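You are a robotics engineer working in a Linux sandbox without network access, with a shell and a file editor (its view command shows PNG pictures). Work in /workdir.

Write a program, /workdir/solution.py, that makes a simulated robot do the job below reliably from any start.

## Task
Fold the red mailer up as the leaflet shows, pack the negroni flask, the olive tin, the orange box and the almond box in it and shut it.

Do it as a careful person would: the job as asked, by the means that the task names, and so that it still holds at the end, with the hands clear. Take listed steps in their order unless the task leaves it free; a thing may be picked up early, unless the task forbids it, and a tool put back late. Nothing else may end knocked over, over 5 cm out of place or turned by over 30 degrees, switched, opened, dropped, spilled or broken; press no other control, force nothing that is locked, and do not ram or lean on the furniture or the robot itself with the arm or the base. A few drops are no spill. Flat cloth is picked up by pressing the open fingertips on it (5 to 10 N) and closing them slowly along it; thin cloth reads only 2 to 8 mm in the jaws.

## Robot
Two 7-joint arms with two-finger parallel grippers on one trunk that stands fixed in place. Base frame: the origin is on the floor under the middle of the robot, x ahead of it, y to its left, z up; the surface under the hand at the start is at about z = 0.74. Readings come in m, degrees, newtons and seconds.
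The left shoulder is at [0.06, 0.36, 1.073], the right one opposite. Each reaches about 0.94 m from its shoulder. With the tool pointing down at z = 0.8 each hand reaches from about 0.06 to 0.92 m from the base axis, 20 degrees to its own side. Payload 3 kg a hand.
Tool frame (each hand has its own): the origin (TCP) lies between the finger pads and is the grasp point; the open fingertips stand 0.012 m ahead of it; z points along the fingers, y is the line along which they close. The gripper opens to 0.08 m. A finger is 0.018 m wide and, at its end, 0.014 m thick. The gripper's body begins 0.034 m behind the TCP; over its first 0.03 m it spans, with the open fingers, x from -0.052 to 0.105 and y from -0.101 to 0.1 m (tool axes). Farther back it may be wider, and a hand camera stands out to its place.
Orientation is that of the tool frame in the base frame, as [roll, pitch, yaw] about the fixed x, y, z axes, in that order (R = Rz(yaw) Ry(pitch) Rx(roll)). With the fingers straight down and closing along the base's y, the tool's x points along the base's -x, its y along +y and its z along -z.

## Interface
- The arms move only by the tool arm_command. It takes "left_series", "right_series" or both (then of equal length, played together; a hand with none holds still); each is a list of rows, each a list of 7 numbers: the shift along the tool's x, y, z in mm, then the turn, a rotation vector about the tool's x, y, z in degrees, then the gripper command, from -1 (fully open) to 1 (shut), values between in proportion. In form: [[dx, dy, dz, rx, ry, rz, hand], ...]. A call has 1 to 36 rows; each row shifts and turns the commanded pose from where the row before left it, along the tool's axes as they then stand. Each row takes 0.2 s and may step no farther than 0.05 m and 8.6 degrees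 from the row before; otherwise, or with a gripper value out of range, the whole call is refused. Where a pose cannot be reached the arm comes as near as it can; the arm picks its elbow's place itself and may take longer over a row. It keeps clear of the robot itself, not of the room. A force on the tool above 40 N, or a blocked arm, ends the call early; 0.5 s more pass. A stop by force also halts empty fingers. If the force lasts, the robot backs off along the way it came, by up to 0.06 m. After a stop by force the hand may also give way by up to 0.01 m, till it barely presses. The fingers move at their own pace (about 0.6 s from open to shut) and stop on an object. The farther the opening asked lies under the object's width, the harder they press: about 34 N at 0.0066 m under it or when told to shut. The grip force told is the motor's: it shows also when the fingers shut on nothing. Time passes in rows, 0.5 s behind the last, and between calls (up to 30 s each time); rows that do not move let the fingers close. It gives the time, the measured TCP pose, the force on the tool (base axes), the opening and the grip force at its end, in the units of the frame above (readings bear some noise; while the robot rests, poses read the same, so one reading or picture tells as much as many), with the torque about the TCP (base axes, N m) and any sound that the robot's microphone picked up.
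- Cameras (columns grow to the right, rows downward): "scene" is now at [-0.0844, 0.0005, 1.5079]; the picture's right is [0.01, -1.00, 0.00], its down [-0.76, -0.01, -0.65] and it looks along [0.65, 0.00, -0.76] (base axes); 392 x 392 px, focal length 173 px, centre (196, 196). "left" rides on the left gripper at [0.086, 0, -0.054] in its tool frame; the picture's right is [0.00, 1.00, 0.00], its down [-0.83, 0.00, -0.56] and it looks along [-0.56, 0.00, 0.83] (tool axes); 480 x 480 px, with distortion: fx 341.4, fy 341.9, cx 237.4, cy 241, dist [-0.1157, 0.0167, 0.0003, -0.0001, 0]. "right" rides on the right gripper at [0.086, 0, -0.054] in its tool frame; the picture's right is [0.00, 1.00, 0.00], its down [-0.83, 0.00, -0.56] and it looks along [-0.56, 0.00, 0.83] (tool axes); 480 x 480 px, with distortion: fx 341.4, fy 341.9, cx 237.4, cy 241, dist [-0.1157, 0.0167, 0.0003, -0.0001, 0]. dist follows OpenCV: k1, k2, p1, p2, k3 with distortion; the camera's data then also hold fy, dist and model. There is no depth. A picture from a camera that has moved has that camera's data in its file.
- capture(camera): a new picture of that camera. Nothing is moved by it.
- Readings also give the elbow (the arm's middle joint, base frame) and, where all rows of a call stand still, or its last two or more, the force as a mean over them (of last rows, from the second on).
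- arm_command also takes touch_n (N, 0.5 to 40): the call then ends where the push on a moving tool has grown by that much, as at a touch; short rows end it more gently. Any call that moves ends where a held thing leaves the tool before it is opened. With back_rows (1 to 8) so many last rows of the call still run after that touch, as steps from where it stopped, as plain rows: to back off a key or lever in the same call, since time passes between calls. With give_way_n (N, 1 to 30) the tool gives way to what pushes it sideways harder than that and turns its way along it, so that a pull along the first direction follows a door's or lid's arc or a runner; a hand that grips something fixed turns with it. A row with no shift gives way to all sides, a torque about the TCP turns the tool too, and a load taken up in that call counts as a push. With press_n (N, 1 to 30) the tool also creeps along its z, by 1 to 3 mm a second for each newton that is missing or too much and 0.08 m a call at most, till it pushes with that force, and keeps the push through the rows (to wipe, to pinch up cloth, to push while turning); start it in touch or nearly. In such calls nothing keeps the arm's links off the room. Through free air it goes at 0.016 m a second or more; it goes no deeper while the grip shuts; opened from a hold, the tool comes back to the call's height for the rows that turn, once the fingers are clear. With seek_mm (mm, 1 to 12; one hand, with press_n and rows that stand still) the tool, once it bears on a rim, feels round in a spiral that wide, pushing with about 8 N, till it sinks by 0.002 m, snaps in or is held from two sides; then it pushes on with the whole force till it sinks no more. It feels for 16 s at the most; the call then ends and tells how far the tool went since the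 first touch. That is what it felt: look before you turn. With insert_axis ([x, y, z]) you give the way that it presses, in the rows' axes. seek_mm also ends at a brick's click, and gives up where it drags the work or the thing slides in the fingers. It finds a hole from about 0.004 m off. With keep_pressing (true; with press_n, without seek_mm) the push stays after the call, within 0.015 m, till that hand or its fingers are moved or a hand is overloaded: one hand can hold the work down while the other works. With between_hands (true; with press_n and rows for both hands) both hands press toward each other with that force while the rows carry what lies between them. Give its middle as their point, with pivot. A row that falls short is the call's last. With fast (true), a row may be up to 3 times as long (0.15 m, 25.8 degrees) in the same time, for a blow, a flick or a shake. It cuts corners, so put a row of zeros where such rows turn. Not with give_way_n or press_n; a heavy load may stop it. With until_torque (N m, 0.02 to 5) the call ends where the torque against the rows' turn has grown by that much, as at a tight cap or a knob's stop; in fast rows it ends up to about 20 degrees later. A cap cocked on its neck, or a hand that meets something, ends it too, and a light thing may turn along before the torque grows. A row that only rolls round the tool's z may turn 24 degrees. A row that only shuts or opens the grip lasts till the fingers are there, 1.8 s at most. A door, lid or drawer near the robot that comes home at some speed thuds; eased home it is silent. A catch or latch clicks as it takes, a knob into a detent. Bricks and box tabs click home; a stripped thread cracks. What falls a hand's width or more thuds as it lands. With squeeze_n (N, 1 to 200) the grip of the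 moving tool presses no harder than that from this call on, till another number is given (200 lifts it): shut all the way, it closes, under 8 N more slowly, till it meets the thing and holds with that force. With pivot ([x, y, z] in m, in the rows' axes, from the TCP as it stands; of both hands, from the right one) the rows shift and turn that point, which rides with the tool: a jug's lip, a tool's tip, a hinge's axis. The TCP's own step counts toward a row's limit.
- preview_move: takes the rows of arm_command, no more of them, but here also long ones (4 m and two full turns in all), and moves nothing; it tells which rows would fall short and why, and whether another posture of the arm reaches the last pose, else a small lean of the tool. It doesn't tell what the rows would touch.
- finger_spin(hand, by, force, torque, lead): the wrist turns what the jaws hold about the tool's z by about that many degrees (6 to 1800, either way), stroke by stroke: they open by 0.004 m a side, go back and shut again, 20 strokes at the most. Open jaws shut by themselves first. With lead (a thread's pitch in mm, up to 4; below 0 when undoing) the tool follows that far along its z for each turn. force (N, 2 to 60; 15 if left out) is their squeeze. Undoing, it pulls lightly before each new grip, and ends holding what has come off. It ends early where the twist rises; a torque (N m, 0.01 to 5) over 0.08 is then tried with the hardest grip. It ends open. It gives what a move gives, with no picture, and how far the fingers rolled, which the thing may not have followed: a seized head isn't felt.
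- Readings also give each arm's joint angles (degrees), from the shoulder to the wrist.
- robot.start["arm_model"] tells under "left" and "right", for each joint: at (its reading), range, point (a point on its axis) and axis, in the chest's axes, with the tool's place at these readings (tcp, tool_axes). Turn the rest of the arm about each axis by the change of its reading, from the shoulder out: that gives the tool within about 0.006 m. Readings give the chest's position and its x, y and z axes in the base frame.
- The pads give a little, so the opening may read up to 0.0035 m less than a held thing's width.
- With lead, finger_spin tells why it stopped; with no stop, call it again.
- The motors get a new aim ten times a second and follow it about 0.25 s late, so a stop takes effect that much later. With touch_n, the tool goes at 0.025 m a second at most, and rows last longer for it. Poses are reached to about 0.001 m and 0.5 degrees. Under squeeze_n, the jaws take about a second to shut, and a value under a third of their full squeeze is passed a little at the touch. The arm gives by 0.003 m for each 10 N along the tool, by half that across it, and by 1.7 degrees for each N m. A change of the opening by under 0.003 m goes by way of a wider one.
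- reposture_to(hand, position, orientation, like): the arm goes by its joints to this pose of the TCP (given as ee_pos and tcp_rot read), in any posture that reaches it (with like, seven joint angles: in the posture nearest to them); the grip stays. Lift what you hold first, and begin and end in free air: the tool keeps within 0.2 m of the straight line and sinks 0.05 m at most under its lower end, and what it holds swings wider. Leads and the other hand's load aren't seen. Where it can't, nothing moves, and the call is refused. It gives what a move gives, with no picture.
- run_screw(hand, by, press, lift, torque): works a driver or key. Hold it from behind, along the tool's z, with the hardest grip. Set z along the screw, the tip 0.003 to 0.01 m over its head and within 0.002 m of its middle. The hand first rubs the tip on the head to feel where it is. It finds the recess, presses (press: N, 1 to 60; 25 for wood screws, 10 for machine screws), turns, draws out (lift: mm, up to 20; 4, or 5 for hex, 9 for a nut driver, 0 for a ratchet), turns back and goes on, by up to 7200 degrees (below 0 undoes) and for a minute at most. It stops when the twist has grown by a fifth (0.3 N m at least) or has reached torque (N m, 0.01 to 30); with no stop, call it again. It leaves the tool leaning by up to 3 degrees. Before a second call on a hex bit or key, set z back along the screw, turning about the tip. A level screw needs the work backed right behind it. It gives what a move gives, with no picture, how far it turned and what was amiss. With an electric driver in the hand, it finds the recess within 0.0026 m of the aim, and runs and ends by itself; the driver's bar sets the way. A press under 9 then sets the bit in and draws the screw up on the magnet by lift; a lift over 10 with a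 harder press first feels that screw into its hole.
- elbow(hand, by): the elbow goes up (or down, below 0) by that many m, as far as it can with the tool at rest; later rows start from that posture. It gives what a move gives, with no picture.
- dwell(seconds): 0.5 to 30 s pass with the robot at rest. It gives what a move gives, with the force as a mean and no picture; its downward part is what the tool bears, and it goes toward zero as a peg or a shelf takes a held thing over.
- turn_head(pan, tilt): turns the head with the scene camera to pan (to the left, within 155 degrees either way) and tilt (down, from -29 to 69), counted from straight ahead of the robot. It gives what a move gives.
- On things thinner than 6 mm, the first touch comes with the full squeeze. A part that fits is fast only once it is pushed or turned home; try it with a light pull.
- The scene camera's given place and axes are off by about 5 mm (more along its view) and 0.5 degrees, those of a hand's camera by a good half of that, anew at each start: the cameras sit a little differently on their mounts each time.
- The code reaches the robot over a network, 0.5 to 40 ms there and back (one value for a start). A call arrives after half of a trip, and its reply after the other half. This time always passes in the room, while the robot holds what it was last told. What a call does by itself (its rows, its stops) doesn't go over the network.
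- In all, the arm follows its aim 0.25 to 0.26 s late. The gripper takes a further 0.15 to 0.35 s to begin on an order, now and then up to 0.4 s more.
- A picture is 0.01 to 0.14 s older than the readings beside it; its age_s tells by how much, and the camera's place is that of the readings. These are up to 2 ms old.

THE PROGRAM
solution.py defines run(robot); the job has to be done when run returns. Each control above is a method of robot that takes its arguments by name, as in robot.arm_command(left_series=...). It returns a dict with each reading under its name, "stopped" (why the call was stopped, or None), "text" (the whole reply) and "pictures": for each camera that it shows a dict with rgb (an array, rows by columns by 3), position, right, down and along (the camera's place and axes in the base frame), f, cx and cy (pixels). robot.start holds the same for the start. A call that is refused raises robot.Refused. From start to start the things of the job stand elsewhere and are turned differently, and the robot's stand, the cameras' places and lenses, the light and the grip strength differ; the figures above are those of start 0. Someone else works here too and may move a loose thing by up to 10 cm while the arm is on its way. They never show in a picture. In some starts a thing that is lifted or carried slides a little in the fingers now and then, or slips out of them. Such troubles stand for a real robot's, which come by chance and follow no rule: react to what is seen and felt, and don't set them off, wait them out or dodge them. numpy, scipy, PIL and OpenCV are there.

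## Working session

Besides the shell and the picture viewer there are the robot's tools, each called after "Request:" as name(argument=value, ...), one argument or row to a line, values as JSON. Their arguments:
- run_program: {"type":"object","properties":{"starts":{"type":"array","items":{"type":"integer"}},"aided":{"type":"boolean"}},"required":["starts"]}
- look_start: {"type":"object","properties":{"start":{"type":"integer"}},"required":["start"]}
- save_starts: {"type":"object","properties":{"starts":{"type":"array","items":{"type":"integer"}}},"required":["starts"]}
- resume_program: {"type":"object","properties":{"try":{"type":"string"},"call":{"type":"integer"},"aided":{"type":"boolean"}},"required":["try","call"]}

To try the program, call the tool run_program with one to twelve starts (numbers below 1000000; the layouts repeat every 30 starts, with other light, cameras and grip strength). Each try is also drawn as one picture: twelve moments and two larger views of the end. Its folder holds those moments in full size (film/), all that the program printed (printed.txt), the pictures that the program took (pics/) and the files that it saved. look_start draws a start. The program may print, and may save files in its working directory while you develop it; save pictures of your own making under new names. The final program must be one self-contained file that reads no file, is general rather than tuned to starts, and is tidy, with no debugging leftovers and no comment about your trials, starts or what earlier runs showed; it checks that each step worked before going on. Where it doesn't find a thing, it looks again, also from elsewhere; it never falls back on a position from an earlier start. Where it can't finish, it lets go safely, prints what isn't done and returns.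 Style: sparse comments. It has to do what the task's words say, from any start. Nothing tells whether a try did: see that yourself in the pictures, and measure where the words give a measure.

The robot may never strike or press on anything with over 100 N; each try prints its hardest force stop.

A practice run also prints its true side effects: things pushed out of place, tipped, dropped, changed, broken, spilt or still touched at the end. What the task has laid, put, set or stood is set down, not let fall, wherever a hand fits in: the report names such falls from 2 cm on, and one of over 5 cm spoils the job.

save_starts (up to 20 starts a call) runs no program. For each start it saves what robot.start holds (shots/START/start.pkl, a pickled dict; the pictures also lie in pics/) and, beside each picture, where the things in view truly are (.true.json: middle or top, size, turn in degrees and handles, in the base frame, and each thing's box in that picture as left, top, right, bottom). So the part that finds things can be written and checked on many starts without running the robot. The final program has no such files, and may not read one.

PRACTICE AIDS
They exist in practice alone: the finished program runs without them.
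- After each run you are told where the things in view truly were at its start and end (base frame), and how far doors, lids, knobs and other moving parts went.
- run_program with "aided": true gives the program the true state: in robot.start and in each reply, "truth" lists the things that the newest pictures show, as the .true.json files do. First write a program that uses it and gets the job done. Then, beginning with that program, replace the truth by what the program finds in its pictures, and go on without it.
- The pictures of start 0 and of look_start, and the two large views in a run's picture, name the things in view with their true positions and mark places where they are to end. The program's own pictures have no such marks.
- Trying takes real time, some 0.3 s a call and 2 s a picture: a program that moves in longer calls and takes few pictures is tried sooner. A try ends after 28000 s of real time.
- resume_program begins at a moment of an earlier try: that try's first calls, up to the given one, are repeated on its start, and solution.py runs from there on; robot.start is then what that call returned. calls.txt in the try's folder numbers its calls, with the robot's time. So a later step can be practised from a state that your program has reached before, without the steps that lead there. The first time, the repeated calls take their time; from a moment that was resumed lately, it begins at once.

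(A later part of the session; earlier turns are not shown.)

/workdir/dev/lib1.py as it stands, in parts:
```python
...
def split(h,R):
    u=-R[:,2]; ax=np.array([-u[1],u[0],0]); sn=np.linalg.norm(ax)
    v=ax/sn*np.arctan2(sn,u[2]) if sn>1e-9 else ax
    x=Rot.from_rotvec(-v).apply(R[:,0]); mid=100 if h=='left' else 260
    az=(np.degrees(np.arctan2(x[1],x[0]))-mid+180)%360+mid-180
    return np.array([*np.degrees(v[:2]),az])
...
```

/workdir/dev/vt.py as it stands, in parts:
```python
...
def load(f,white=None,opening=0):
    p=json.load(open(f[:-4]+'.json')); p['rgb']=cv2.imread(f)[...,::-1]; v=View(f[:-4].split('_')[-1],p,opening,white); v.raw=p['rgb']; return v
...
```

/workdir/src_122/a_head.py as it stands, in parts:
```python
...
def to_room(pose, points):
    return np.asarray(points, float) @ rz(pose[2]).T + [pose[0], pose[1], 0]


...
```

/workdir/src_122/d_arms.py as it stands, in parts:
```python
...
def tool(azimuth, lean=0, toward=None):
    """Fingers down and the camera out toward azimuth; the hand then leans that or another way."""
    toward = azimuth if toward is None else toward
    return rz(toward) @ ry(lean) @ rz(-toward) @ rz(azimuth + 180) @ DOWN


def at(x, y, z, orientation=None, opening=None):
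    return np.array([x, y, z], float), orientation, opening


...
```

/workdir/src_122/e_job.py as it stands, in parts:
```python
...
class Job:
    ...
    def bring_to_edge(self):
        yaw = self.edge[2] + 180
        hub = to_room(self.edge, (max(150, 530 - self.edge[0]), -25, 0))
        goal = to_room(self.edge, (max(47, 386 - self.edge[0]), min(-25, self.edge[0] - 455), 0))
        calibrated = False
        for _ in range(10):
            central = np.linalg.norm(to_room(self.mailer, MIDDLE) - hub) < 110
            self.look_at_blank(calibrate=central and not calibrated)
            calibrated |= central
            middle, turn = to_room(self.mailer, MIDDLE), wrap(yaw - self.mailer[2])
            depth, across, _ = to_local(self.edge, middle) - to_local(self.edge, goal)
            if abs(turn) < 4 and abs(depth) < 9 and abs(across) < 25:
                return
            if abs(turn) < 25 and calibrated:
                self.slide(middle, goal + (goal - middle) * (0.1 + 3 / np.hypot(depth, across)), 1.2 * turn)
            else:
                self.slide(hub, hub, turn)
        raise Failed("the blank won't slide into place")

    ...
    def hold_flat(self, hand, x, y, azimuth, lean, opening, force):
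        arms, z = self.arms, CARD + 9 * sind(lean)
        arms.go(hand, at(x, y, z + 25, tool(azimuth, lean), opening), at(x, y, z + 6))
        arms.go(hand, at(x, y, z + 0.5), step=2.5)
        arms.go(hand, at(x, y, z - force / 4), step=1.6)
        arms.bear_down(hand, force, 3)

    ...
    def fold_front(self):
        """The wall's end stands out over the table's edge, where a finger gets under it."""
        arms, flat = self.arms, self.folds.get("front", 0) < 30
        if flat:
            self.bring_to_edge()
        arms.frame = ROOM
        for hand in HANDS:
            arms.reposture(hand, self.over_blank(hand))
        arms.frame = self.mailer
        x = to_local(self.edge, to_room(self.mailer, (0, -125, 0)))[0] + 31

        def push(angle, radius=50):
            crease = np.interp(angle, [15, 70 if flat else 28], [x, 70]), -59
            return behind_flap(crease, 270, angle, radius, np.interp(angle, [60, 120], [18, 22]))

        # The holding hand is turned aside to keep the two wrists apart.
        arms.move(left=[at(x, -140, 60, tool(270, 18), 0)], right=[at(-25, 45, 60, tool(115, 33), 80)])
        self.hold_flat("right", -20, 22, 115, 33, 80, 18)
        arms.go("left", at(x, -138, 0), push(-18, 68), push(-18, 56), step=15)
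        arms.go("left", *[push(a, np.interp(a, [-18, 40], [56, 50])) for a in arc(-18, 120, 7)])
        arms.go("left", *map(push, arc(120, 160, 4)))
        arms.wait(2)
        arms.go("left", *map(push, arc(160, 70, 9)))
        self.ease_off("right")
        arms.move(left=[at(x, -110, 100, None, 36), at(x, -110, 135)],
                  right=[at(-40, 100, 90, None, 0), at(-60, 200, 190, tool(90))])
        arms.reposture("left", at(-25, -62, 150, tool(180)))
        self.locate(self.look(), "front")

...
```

View /workdir/dev/v.png

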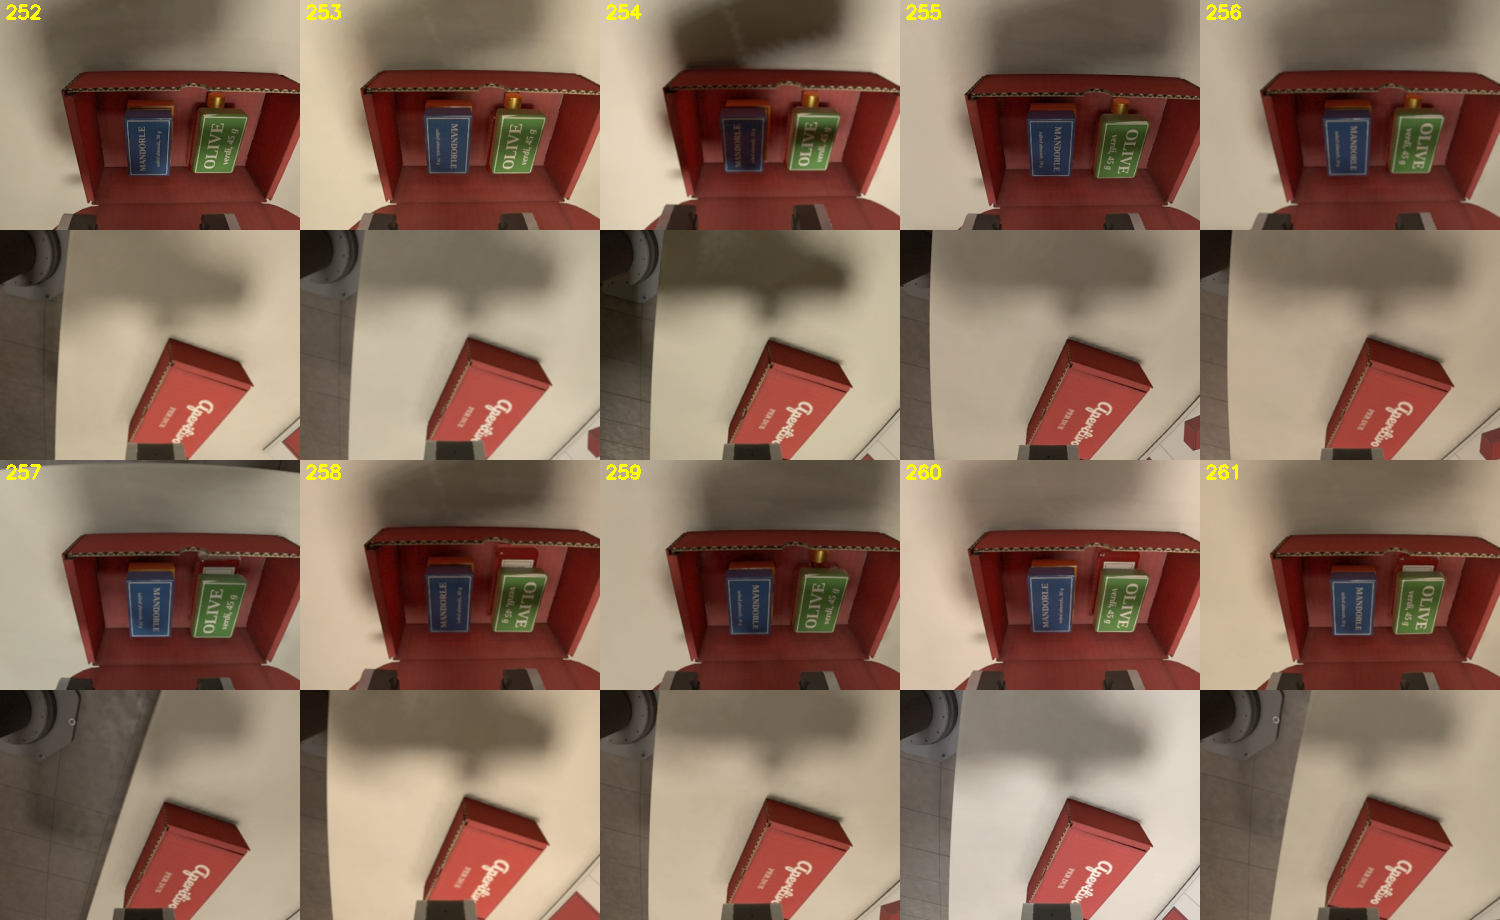

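View /workdir/runs/122_start255/film.png

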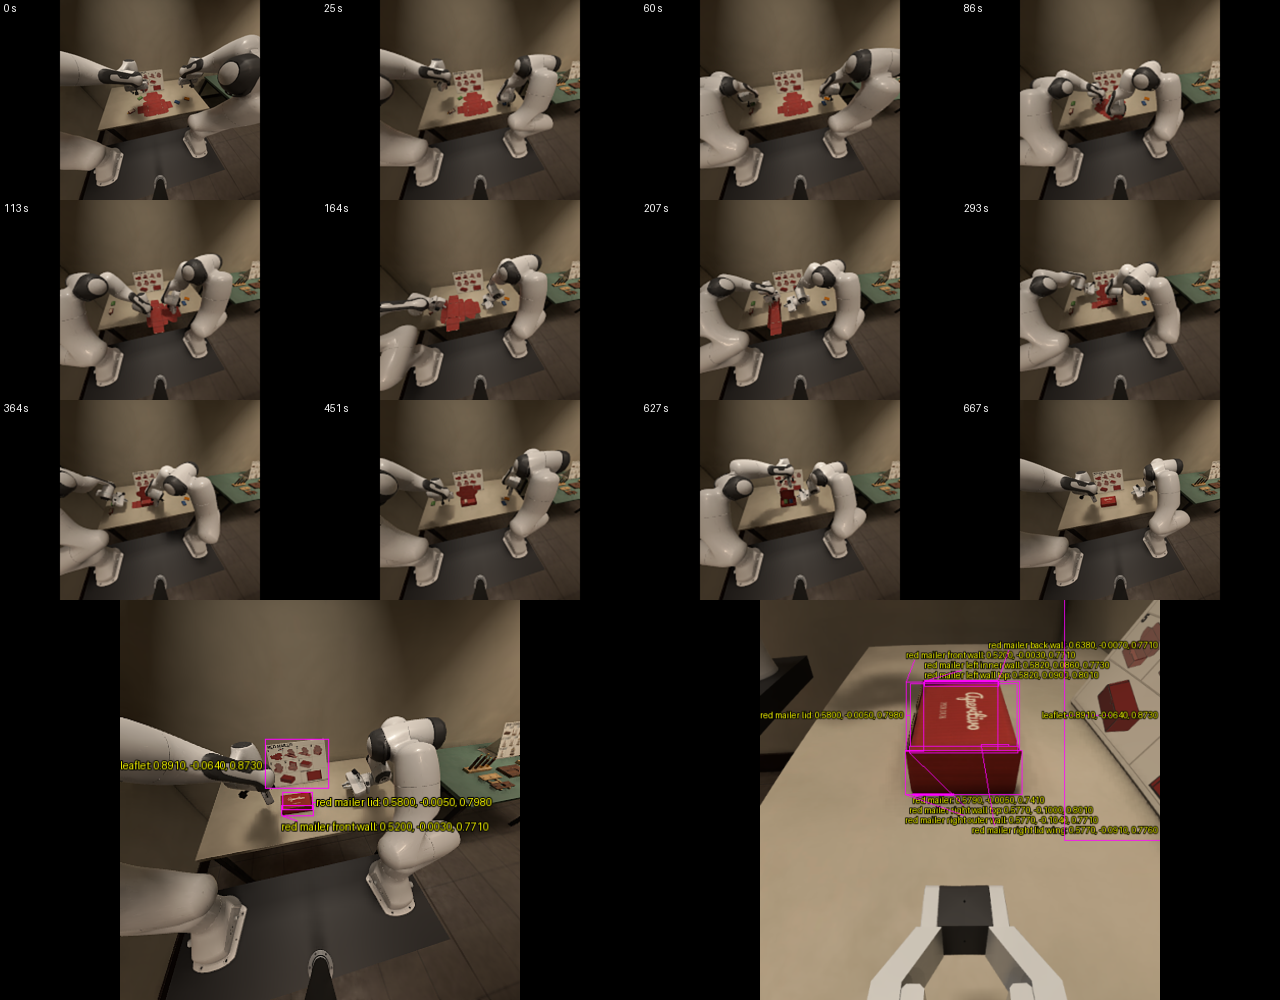

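```bash
cd /workdir; for r in 090_start15 102_start172 103_start172 105_start211 121_start172; do echo $r; grep "^[0-9]* fold_front\|LOC [0-9]* front\|get_under_tuck.*fw=[345]" runs/$r/trace.txt | grep "fw=\|LOC" | tail -6| cut -c1-150; done
```

```text
090_start15
89 fold_front:988 L[72 -45 43]F[3 -2 1]w0 R[-15 18 8]F[-3 5 15]w79 box[-11 8 0]-6t0 fw=121 rfe=3 
90 fold_front:989 L[72 -25 25]F[6 -13 23]w0 R[-15 18 8]F[-4 5 16]w79 box[-11 8 0]-6t0 fw=150 lfe=-38 rfe=-35 
91 fold_front:990 L[69 -22 21]F[-1 -5 10]w0 R[-14 18 8]F[-3 4 17]w79 box[-11 8 0]-6t0 fw=155 lfe=-58 rfe=-57 
92 fold_front:991 L[71 -87 45]F[-1 -1 0]w0 R[-14 17 8]F[-1 4 17]w79 box[-10 7 0]-5t0 fw=86 lfe=-28 rfe=-20 
102_start172
89 fold_front:1107 L[68 -22 21]F[1 -5 10]w0 R[-15 17 8]F[-5 5 16]w79 box[-11 8 0]-6t0 fw=155 lfe=-59 rfe=-58 
90 fold_front:1108 L[69 -85 45]F[0 1 0]w0 R[-15 17 8]F[-3 3 17]w79 box[-10 8 0]-6t0 fw=86 lfe=-29 rfe=-22 
 LOC 96 front [60, 60, 65] n=2 err[-0.6 0.6]-0.5 f=86 lfe=-28 rfe=-24
105 get_under_tuck:1166 L[-25 -85 136]F[0 0 0]w3 R[-43 305 42]F[4 -2 11]w0 box[-2 -8 110]+0t5 fw=43 STOP stopped in row 9 (right hand): the force on t
128 get_under_tuck:1166 L[-26 -85 134]F[-1 0 0]w3 R[-41 307 42]F[10 3 28]w0 box[0 -10 108]-0t6 fw=42 STOP stopped in row 9 (right hand): the force on 
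151 get_under_tuck:1166 L[-26 -86 136]F[-1 -1 -1]w3 R[-39 307 43]F[11 3 30]w0 box[-2 -10 108]+0t7 fw=41 STOP stopped in row 9 (right hand): the force 
103_start172
88 fold_front:1107 L[69 -21 21]F[0 -6 16]w0 R[-17 17 8]F[-6 5 18]w79 box[-10 7 0]-5t0 fw=156 lfe=-63 rfe=-59 
89 fold_front:1108 L[71 -85 45]F[0 0 0]w0 R[-16 16 8]F[-3 5 20]w79 box[-10 6 0]-5t0 fw=88 lfe=-32 rfe=-23 
 LOC 95 front [62, 64, 79] n=2 err[-0.1 0.8]+0.2 f=88 lfe=-26 rfe=-25
104 get_under_tuck:1166 L[-25 -85 133]F[0 0 0]w3 R[-41 305 56]F[-1 0 0]w0 box[0 -8 108]+0t4 fw=44 
129 get_under_tuck:1166 L[-24 -84 135]F[0 0 1]w3 R[-40 306 56]F[0 1 0]w0 box[1 -6 107]-0t7 fw=41 
131 get_under_tuck:1170 R[-40 255 56]F[0 1 0]w0 box[2 -6 111]-0t3 fw=44 
105_start211
107 fold_front:1106 L[71 -44 42]F[2 -5 0]w0 R[-15 17 8]F[-5 4 14]w80 box[-11 4 0]-5t0 fw=124 rfe=3 
108 fold_front:1107 L[70 -23 23]F[4 -12 17]w0 R[-15 18 8]F[-4 6 16]w80 box[-11 5 0]-4t0 fw=153 lfe=-49 rfe=-48 
109 fold_front:1108 L[69 -21 21]F[0 -8 12]w0 R[-14 18 8]F[-4 6 15]w80 box[-11 5 0]-4t0 fw=156 lfe=-62 rfe=-59 
110 fold_front:1109 L[71 -85 45]F[0 0 -1]w0 R[-14 17 8]F[-2 5 16]w80 box[-10 4 0]-4t0 fw=87 lfe=-31 rfe=-24 
 LOC 116 front [69, 69, 67] n=2 err[-0.5 -1.6]+0.0 f=88 lfe=-18 rfe=-27
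125 get_under_tuck:1167 L[-25 -86 135]F[1 0 0]w3 R[-41 306 55]F[0 0 0]w0 box[0 -10 111]-0t4 fw=44 
121_start172
114 fold_front:1115 L[70 -45 45]F[1 -3 1]w0 R[-21 23 8]F[-1 1 16]w80 box[-1 0 0]-0t0 fw=116 
115 fold_front:1116 L[70 -24 25]F[4 -9 18]w0 R[-21 23 8]F[1 2 18]w80 box[-1 0 0]+1t0 fw=149 lfe=-34 rfe=-34 
116 fold_front:1117 L[70 -21 21]F[3 -2 9]w0 R[-21 23 8]F[2 2 19]w80 box[0 1 0]+1t0 fw=154 lfe=-56 rfe=-56 
117 fold_front:1118 L[70 -86 46]F[-1 0 0]w0 R[-21 23 8]F[1 1 18]w80 box[0 1 0]+1t0 fw=85 lfe=-26 rfe=-26 
 LOC 123 front [62, 68, 87] n=2 err[-0.2 -0.6]+0.2 f=88 lfe=-27 rfe=-26
132 get_under_tuck:1176 L[-23 -86 136]F[0 -1 -1]w3 R[-40 305 56]F[-1 0 -1]w0 box[0 -10 112]+0t5 fw=42 
```

```bash
cd /workdir; sed -n 60,100p runs/122_start255/calls.txt | paste - - - -; SCENE=0 dev/b 2
```

```text
60 80.8 s arm_command	61 85.7 s arm_command	62 87.0 s arm_command	63 89.2 s arm_command
64 89.2 s capture	65 89.2 s capture	66 91.9 s arm_command	67 93.6 s arm_command
68 94.4 s arm_command	69 98.7 s arm_command	70 100.1 s arm_command	71 101.6 s arm_command
72 101.6 s capture	73 101.7 s capture	74 104.0 s arm_command	75 105.5 s arm_command
76 106.2 s arm_command	77 113.4 s arm_command	78 114.7 s arm_command	79 116.8 s arm_command
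80 116.9 s capture	81 116.9 s capture	82 118.8 s reposture_to	83 120.5 s reposture_to
84 122.5 s arm_command	85 123.5 s arm_command	86 124.4 s arm_command	87 125.8 s arm_command
88 126.7 s arm_command	89 128.8 s arm_command	90 133.4 s arm_command	91 136.1 s arm_command
92 138.6 s dwell	93 141.4 s arm_command	94 142.5 s arm_command	95 143.3 s arm_command
96 145.8 s arm_command	97 148.6 s reposture_to	98 148.6 s capture	99 148.7 s capture
100 151.0 s arm_command			
```

Request:
run_program(
  starts=[255],
  aided=true,
)

```text
start 255: the program ran to its end; ended at 147 s after 98 calls; force stops 0; side effects: none; picture: runs/123_start255/film.png
truly, at the start (base frame, m): red mailer middle [0.494, -0.079, 0.741], turned -89.0 degrees; negroni flask middle [0.483, 0.219, 0.749], turned 116.0 degrees; red mailer inside top [0.498, -0.079, 0.743], turned -89.0 degrees; olive tin middle [0.688, 0.105, 0.749], turned -56.0 degrees; orange box middle [0.537, -0.531, 0.749], turned -124.0 degrees; almond box middle [0.507, -0.377, 0.75], turned 47.0 degrees; red mailer left wall top middle [0.491, 0.082, 0.741], turned to 0.0 degrees (shut 90.0, open 0.0); red mailer left outer wall middle [0.492, 0.049, 0.741], turned to -0.0 degrees (shut 90.0, open 0.0); red mailer left inner wall middle [0.491, 0.114, 0.741], turned to 0.0 degrees (shut 90.0, open 0.0); red mailer left front ear middle [0.405, 0.041, 0.741], turned to -0.0 degrees (shut 90.0, open 0.0); red mailer left back ear middle [0.579, 0.044, 0.741], turned to 0.0 degrees (shut 90.0, open 0.0); red mailer right inner wall middle [0.498, -0.272, 0.741], turned to 0.0 degrees (shut 90.0, open 0.0); red mailer right wall top middle [0.497, -0.24, 0.741], turned to 0.0 degrees (shut 90.0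, open 0.0); red mailer front wall middle [0.406, -0.08, 0.741], turned to 0.0 degrees (shut 90.0, open 0.0); red mailer back wall middle [0.583, -0.077, 0.741], turned to -0.0 degrees (shut 90.0, open 0.0); red mailer right outer wall middle [0.496, -0.207, 0.741], turned to -0.0 degrees (shut 90.0, open 0.0)
truly, at the end (base frame, m): red mailer middle [0.4, -0.083, 0.741], turned 172.0 degrees; negroni flask middle [0.536, 0.455, 0.749], turned -180.0 degrees; red mailer inside top [0.4, -0.087, 0.743], turned 172.0 degrees; olive tin middle [0.668, 0.455, 0.749], turned -1.0 degrees; orange box middle [0.537, -0.531, 0.749], turned -124.0 degrees; almond box middle [0.47, -0.455, 0.75], turned 0.0 degrees; red mailer front wall middle [0.41, -0.021, 0.771], turned to 83.0 degrees (shut 90.0, open 0.0); red mailer left front ear middle [0.53, -0.033, 0.769], turned to -13.3 degrees (shut 90.0, open 0.0); red mailer right front ear middle [0.291, 0.002, 0.769], turned to -10.9 degrees (shut 90.0, open 0.0); red mailer left lid wing middle [0.482, -0.273, 0.742], turned to 0.3 degrees (shut 90.0, open 0.0); red mailer left outer wall middle [0.527, -0.102, 0.742], turned to 0.0 degrees (shut 90.0, open 0.0); red mailer lid middle [0.375, -0.256, 0.742], turned to -0.1 degrees (shut 90.0, open 0.0); red mailer right outer wall middle [0.274, -0.064, 0.741], turned to -0.8 degrees (shut 90.0, open 0.0); red mailer tuck flap middle [0.362, -0.339, 0.742], turned to 0.3 degrees (shut 90.0, open 0.0); red mailer back wall middle [0.387, -0.17, 0.742], turned to 0.0 degrees (shut 90.0, open 0.0); red mailer left back ear middle [0.507, -0.187, 0.742], turned to 0.2 degrees (shut 90.0, open 0.0)
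truly, parts that move: red mailer left wall top turns from 90 (shut) to 0 (open) degrees: 0 at the start, 0 to 0.4 on the way, 0.3 at the end; red mailer left outer wall turns from 90 (shut) to 0 (open) degrees: -0 at the start, -0 to 0.3 on the way, 0 at the end; red mailer left inner wall turns from 90 (shut) to 0 (open) degrees: 0 at the start, 0 to 0 on the way, -0 at the end; red mailer left front ear turns from 90 (shut) to 0 (open) degrees: -0 at the start, -31.5 to 0.5 on the way, -13.3 at the end; red mailer left back ear turns from 90 (shut) to 0 (open) degrees: 0 at the start, 0 to 0.2 on the way, 0.2 at the end; red mailer right inner wall turns from 90 (shut) to 0 (open) degrees: 0 at the start, 0 to 0 on the way, -0 at the end; red mailer right wall top turns from 90 (shut) to 0 (open) degrees: 0 at the start, 0 to 0.4 on the way, 0.4 at the end; red mailer front wall turns from 90 (shut) to 0 (open) degrees: 0 at the start, 0 to 147.9 on the way, 83 at the end
```

```bash
cd /workdir; awk '/STEP 2/{p=1} p' runs/123_start255/trace.txt | cut -c1-250 | tail -32; dev/b final
```

```text
 FIT 65 q=0.96 err[1.4 -0.1]-0.2 
66 slide:1051 L[405 44 13]F[-1 0 0]w0 R[585 -136 15]F[-1 1 0]w0 box[493 11 1]-136t0 
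67 slide:1052 L[409 45 5]F[-2 0 7]w0 R[585 -139 5]F[-2 0 9]w0 box[494 12 0]-136t0 
68 slide:1054 L[408 47 5]F[2 -2 5]w0 R[583 -138 5]F[1 -1 6]w0 box[493 13 1]-136t0 
69 slide:1056 L[489 113 5]F[-6 -2 16]w0 R[491 -143 5]F[4 -2 6]w0 box[516 29 1]-166t0 
70 slide:1061 L[491 114 38]F[1 0 0]w0 R[489 -142 38]F[0 0 0]w0 box[516 30 1]-167t0 
71 look_at_blank:1015 L[531 143 215]F[0 1 0]w0 R[534 -190 218]F[0 0 0]w0 box[516 30 1]-167t0 
 FIT 73 q=0.99 err[0.5 0.2]-0.3 
74 slide:1051 L[535 117 12]F[0 0 0]w0 R[593 -126 14]F[0 0 0]w0 box[516 30 1]-167t0 
75 slide:1052 L[538 120 6]F[1 -2 4]w0 R[593 -124 5]F[-4 -1 9]w0 box[517 30 1]-167t0 
76 slide:1054 L[538 120 6]F[-1 -3 2]w0 R[593 -124 5]F[-3 0 10]w0 box[517 30 1]-167t0 
77 slide:1056 L[417 1 5]F[1 0 4]w0 R[403 -249 5]F[2 2 7]w0 box[392 -76 1]+177t0 
78 slide:1061 L[417 2 40]F[0 1 0]w0 R[403 -250 39]F[0 1 0]w0 box[391 -76 1]+177t0 
79 look_at_blank:1015 L[429 52 217]F[0 0 0]w0 R[431 -277 217]F[0 0 0]w0 box[391 -76 1]+177t0 
 FIT 81 q=0.88 err[0.4 -0.1]+0.2 
82 fold_front:1103 L[430 55 215]F[0 -1 1]w0 box[391 -76 1]+177t0 
83 fold_front:1103 R[430 -275 215]F[0 -1 0]w0 box[391 -76 1]+177t0 
84 fold_front:1112 L[99 -139 60]F[1 0 -1]w0 R[-25 46 63]F[0 0 1]w80 box[0 0 1]+0t0 
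85 hold_flat:1086<fold_front:1113 R[-22 20 11]F[1 1 0]w80 box[0 0 1]+0t0 
86 hold_flat:1087<fold_front:1113 R[-19 21 9]F[1 0 0]w80 box[0 0 1]+0t0 
87 hold_flat:1088<fold_front:1113 R[-19 22 8]F[5 2 18]w80 box[0 0 0]+0t0 
88 fold_front:1114 L[97 -121 -20]F[0 -1 -1]w0 R[-19 22 8]F[4 1 18]w80 box[0 0 0]+0t0 
89 fold_front:1115 L[69 -47 43]F[3 -5 -1]w0 R[-23 25 8]F[-6 5 16]w80 box[-12 7 0]-6t0 fw=119 rfe=3 
90 fold_front:1116 L[69 -27 26]F[9 -15 29]w0 R[-23 25 8]F[-6 8 14]w79 box[-12 7 0]-6t0 fw=148 lfe=-28 rfe=-28 
91 fold_front:1117 L[69 -26 26]F[8 -12 27]w0 R[-23 25 8]F[-7 7 15]w80 box[-12 7 0]-6t0 lfe=-32 
92 fold_front:1118 L[67 -88 45]F[0 0 -1]w0 R[-22 24 8]F[-3 5 17]w80 box[-11 6 0]-6t0 fw=83 lfe=-13 rfe=-11 
93 ease_off:1093<fold_front:1119 R[-20 25 12]F[0 0 -1]w80 box[-9 6 0]-5t0 
94 ease_off:1094<fold_front:1119 R[-22 25 33]F[0 1 0]w80 box[-9 6 0]-5t0 
95 fold_front:1120 L[97 -111 135]F[1 0 0]w36 R[-62 200 189]F[-1 1 0]w0 box[-9 6 0]-5t0 
96 fold_front:1122 L[-25 -62 150]F[0 1 0]w36 box[-9 6 0]-5t0 
 LOC 98 front [63, 66, 85] n=2 err[0.5 0.2]+0.3 f=86 lfe=-15 rfe=-13
== DONE call 98 real 141s robot 147s
```

```bash
cd /workdir; python3 - <<'E'
p='src/e_job.py'; s=open(p).read()
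old=s[s.index("        yaw = self.edge[2] + 180\n"):s.index("        calibrated = False\n")]
new='''        """A blank that has to stay further from the edge is turned, so that the front wall still overhangs."""
        inset = max(47, 386 - self.edge[0])
        yaw = self.edge[2] + 180 + np.degrees((inset - 47) / 180)
        hub = to_room(self.edge, (max(150, 530 - self.edge[0]), -25, 0))
        goal = to_room(self.edge, (inset, min(-25, self.edge[0] - 455), 0))
'''
s=s.replace(old,new)
s=s.replace('right=[at(-25, 45, 60, tool(115, 33), 80)])','right=[at(-25, 50, 60, tool(115, 33), 80)])').replace('self.hold_flat("right", -20, 22, 115','self.hold_flat("right", -20, 27, 115')
open(p,'w').write(s)
import pickle,glob
E={}
for f in glob.glob('runs/*/state.pkl'):
    try:
        S=pickle.load(open(f,'rb')); j=S[max(S)]['job']; E[int(f.split('start')[1].split('/')[0].split('_')[0])%30]=(round(j['edge'][0]),round(j['edge'][2]))
    except Exception as e: pass
print(sorted(E.items(),key=lambda t:t[1]))
E
diff -r src src_122; SCENE=0 dev/b 2
```

```text
[(22, (327, 0)), (1, (327, 0)), (15, (327, 0)), (29, (328, 0)), (11, (329, 0)), (2, (329, 0)), (18, (330, 0)), (16, (330, 0)), (19, (377, 0)), (12, (377, 0)), (28, (378, 0)), (14, (379, -1)), (20, (379, 0)), (3, (380, 0)), (13, (380, 0)), (23, (380, 0)), (25, (380, 0)), (27, (381, 0)), (5, (383, 0)), (9, (384, 0)), (10, (427, 0)), (7, (427, 0)), (4, (429, 0)), (24, (430, 0)), (0, (432, 0)), (21, (432, 1)), (26, (478, 0)), (6, (479, 0)), (17, (480, 0)), (8, (482, 0))]
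diff -r src/e_job.py src_122/e_job.py
415,417c415
<         """A blank that has to stay further from the edge is turned, so that the front wall still overhangs."""
<         inset = max(47, 386 - self.edge[0])
<         yaw = self.edge[2] + 180 + np.degrees((inset - 47) / 180)
---
>         yaw = self.edge[2] + 180
419c417
<         goal = to_room(self.edge, (inset, min(-25, self.edge[0] - 455), 0))
---
>         goal = to_room(self.edge, (max(47, 386 - self.edge[0]), min(-25, self.edge[0] - 455), 0))
465,466c463,464
<         arms.move(left=[at(x, -140, 60, tool(270, 18), 0)], right=[at(-25, 50, 60, tool(115, 33), 80)])
<         self.hold_flat("right", -20, 27, 115, 33, 80, 18)
---
>         arms.move(left=[at(x, -140, 60, tool(270, 18), 0)], right=[at(-25, 45, 60, tool(115, 33), 80)])
>         self.hold_flat("right", -20, 22, 115, 33, 80, 18)
```

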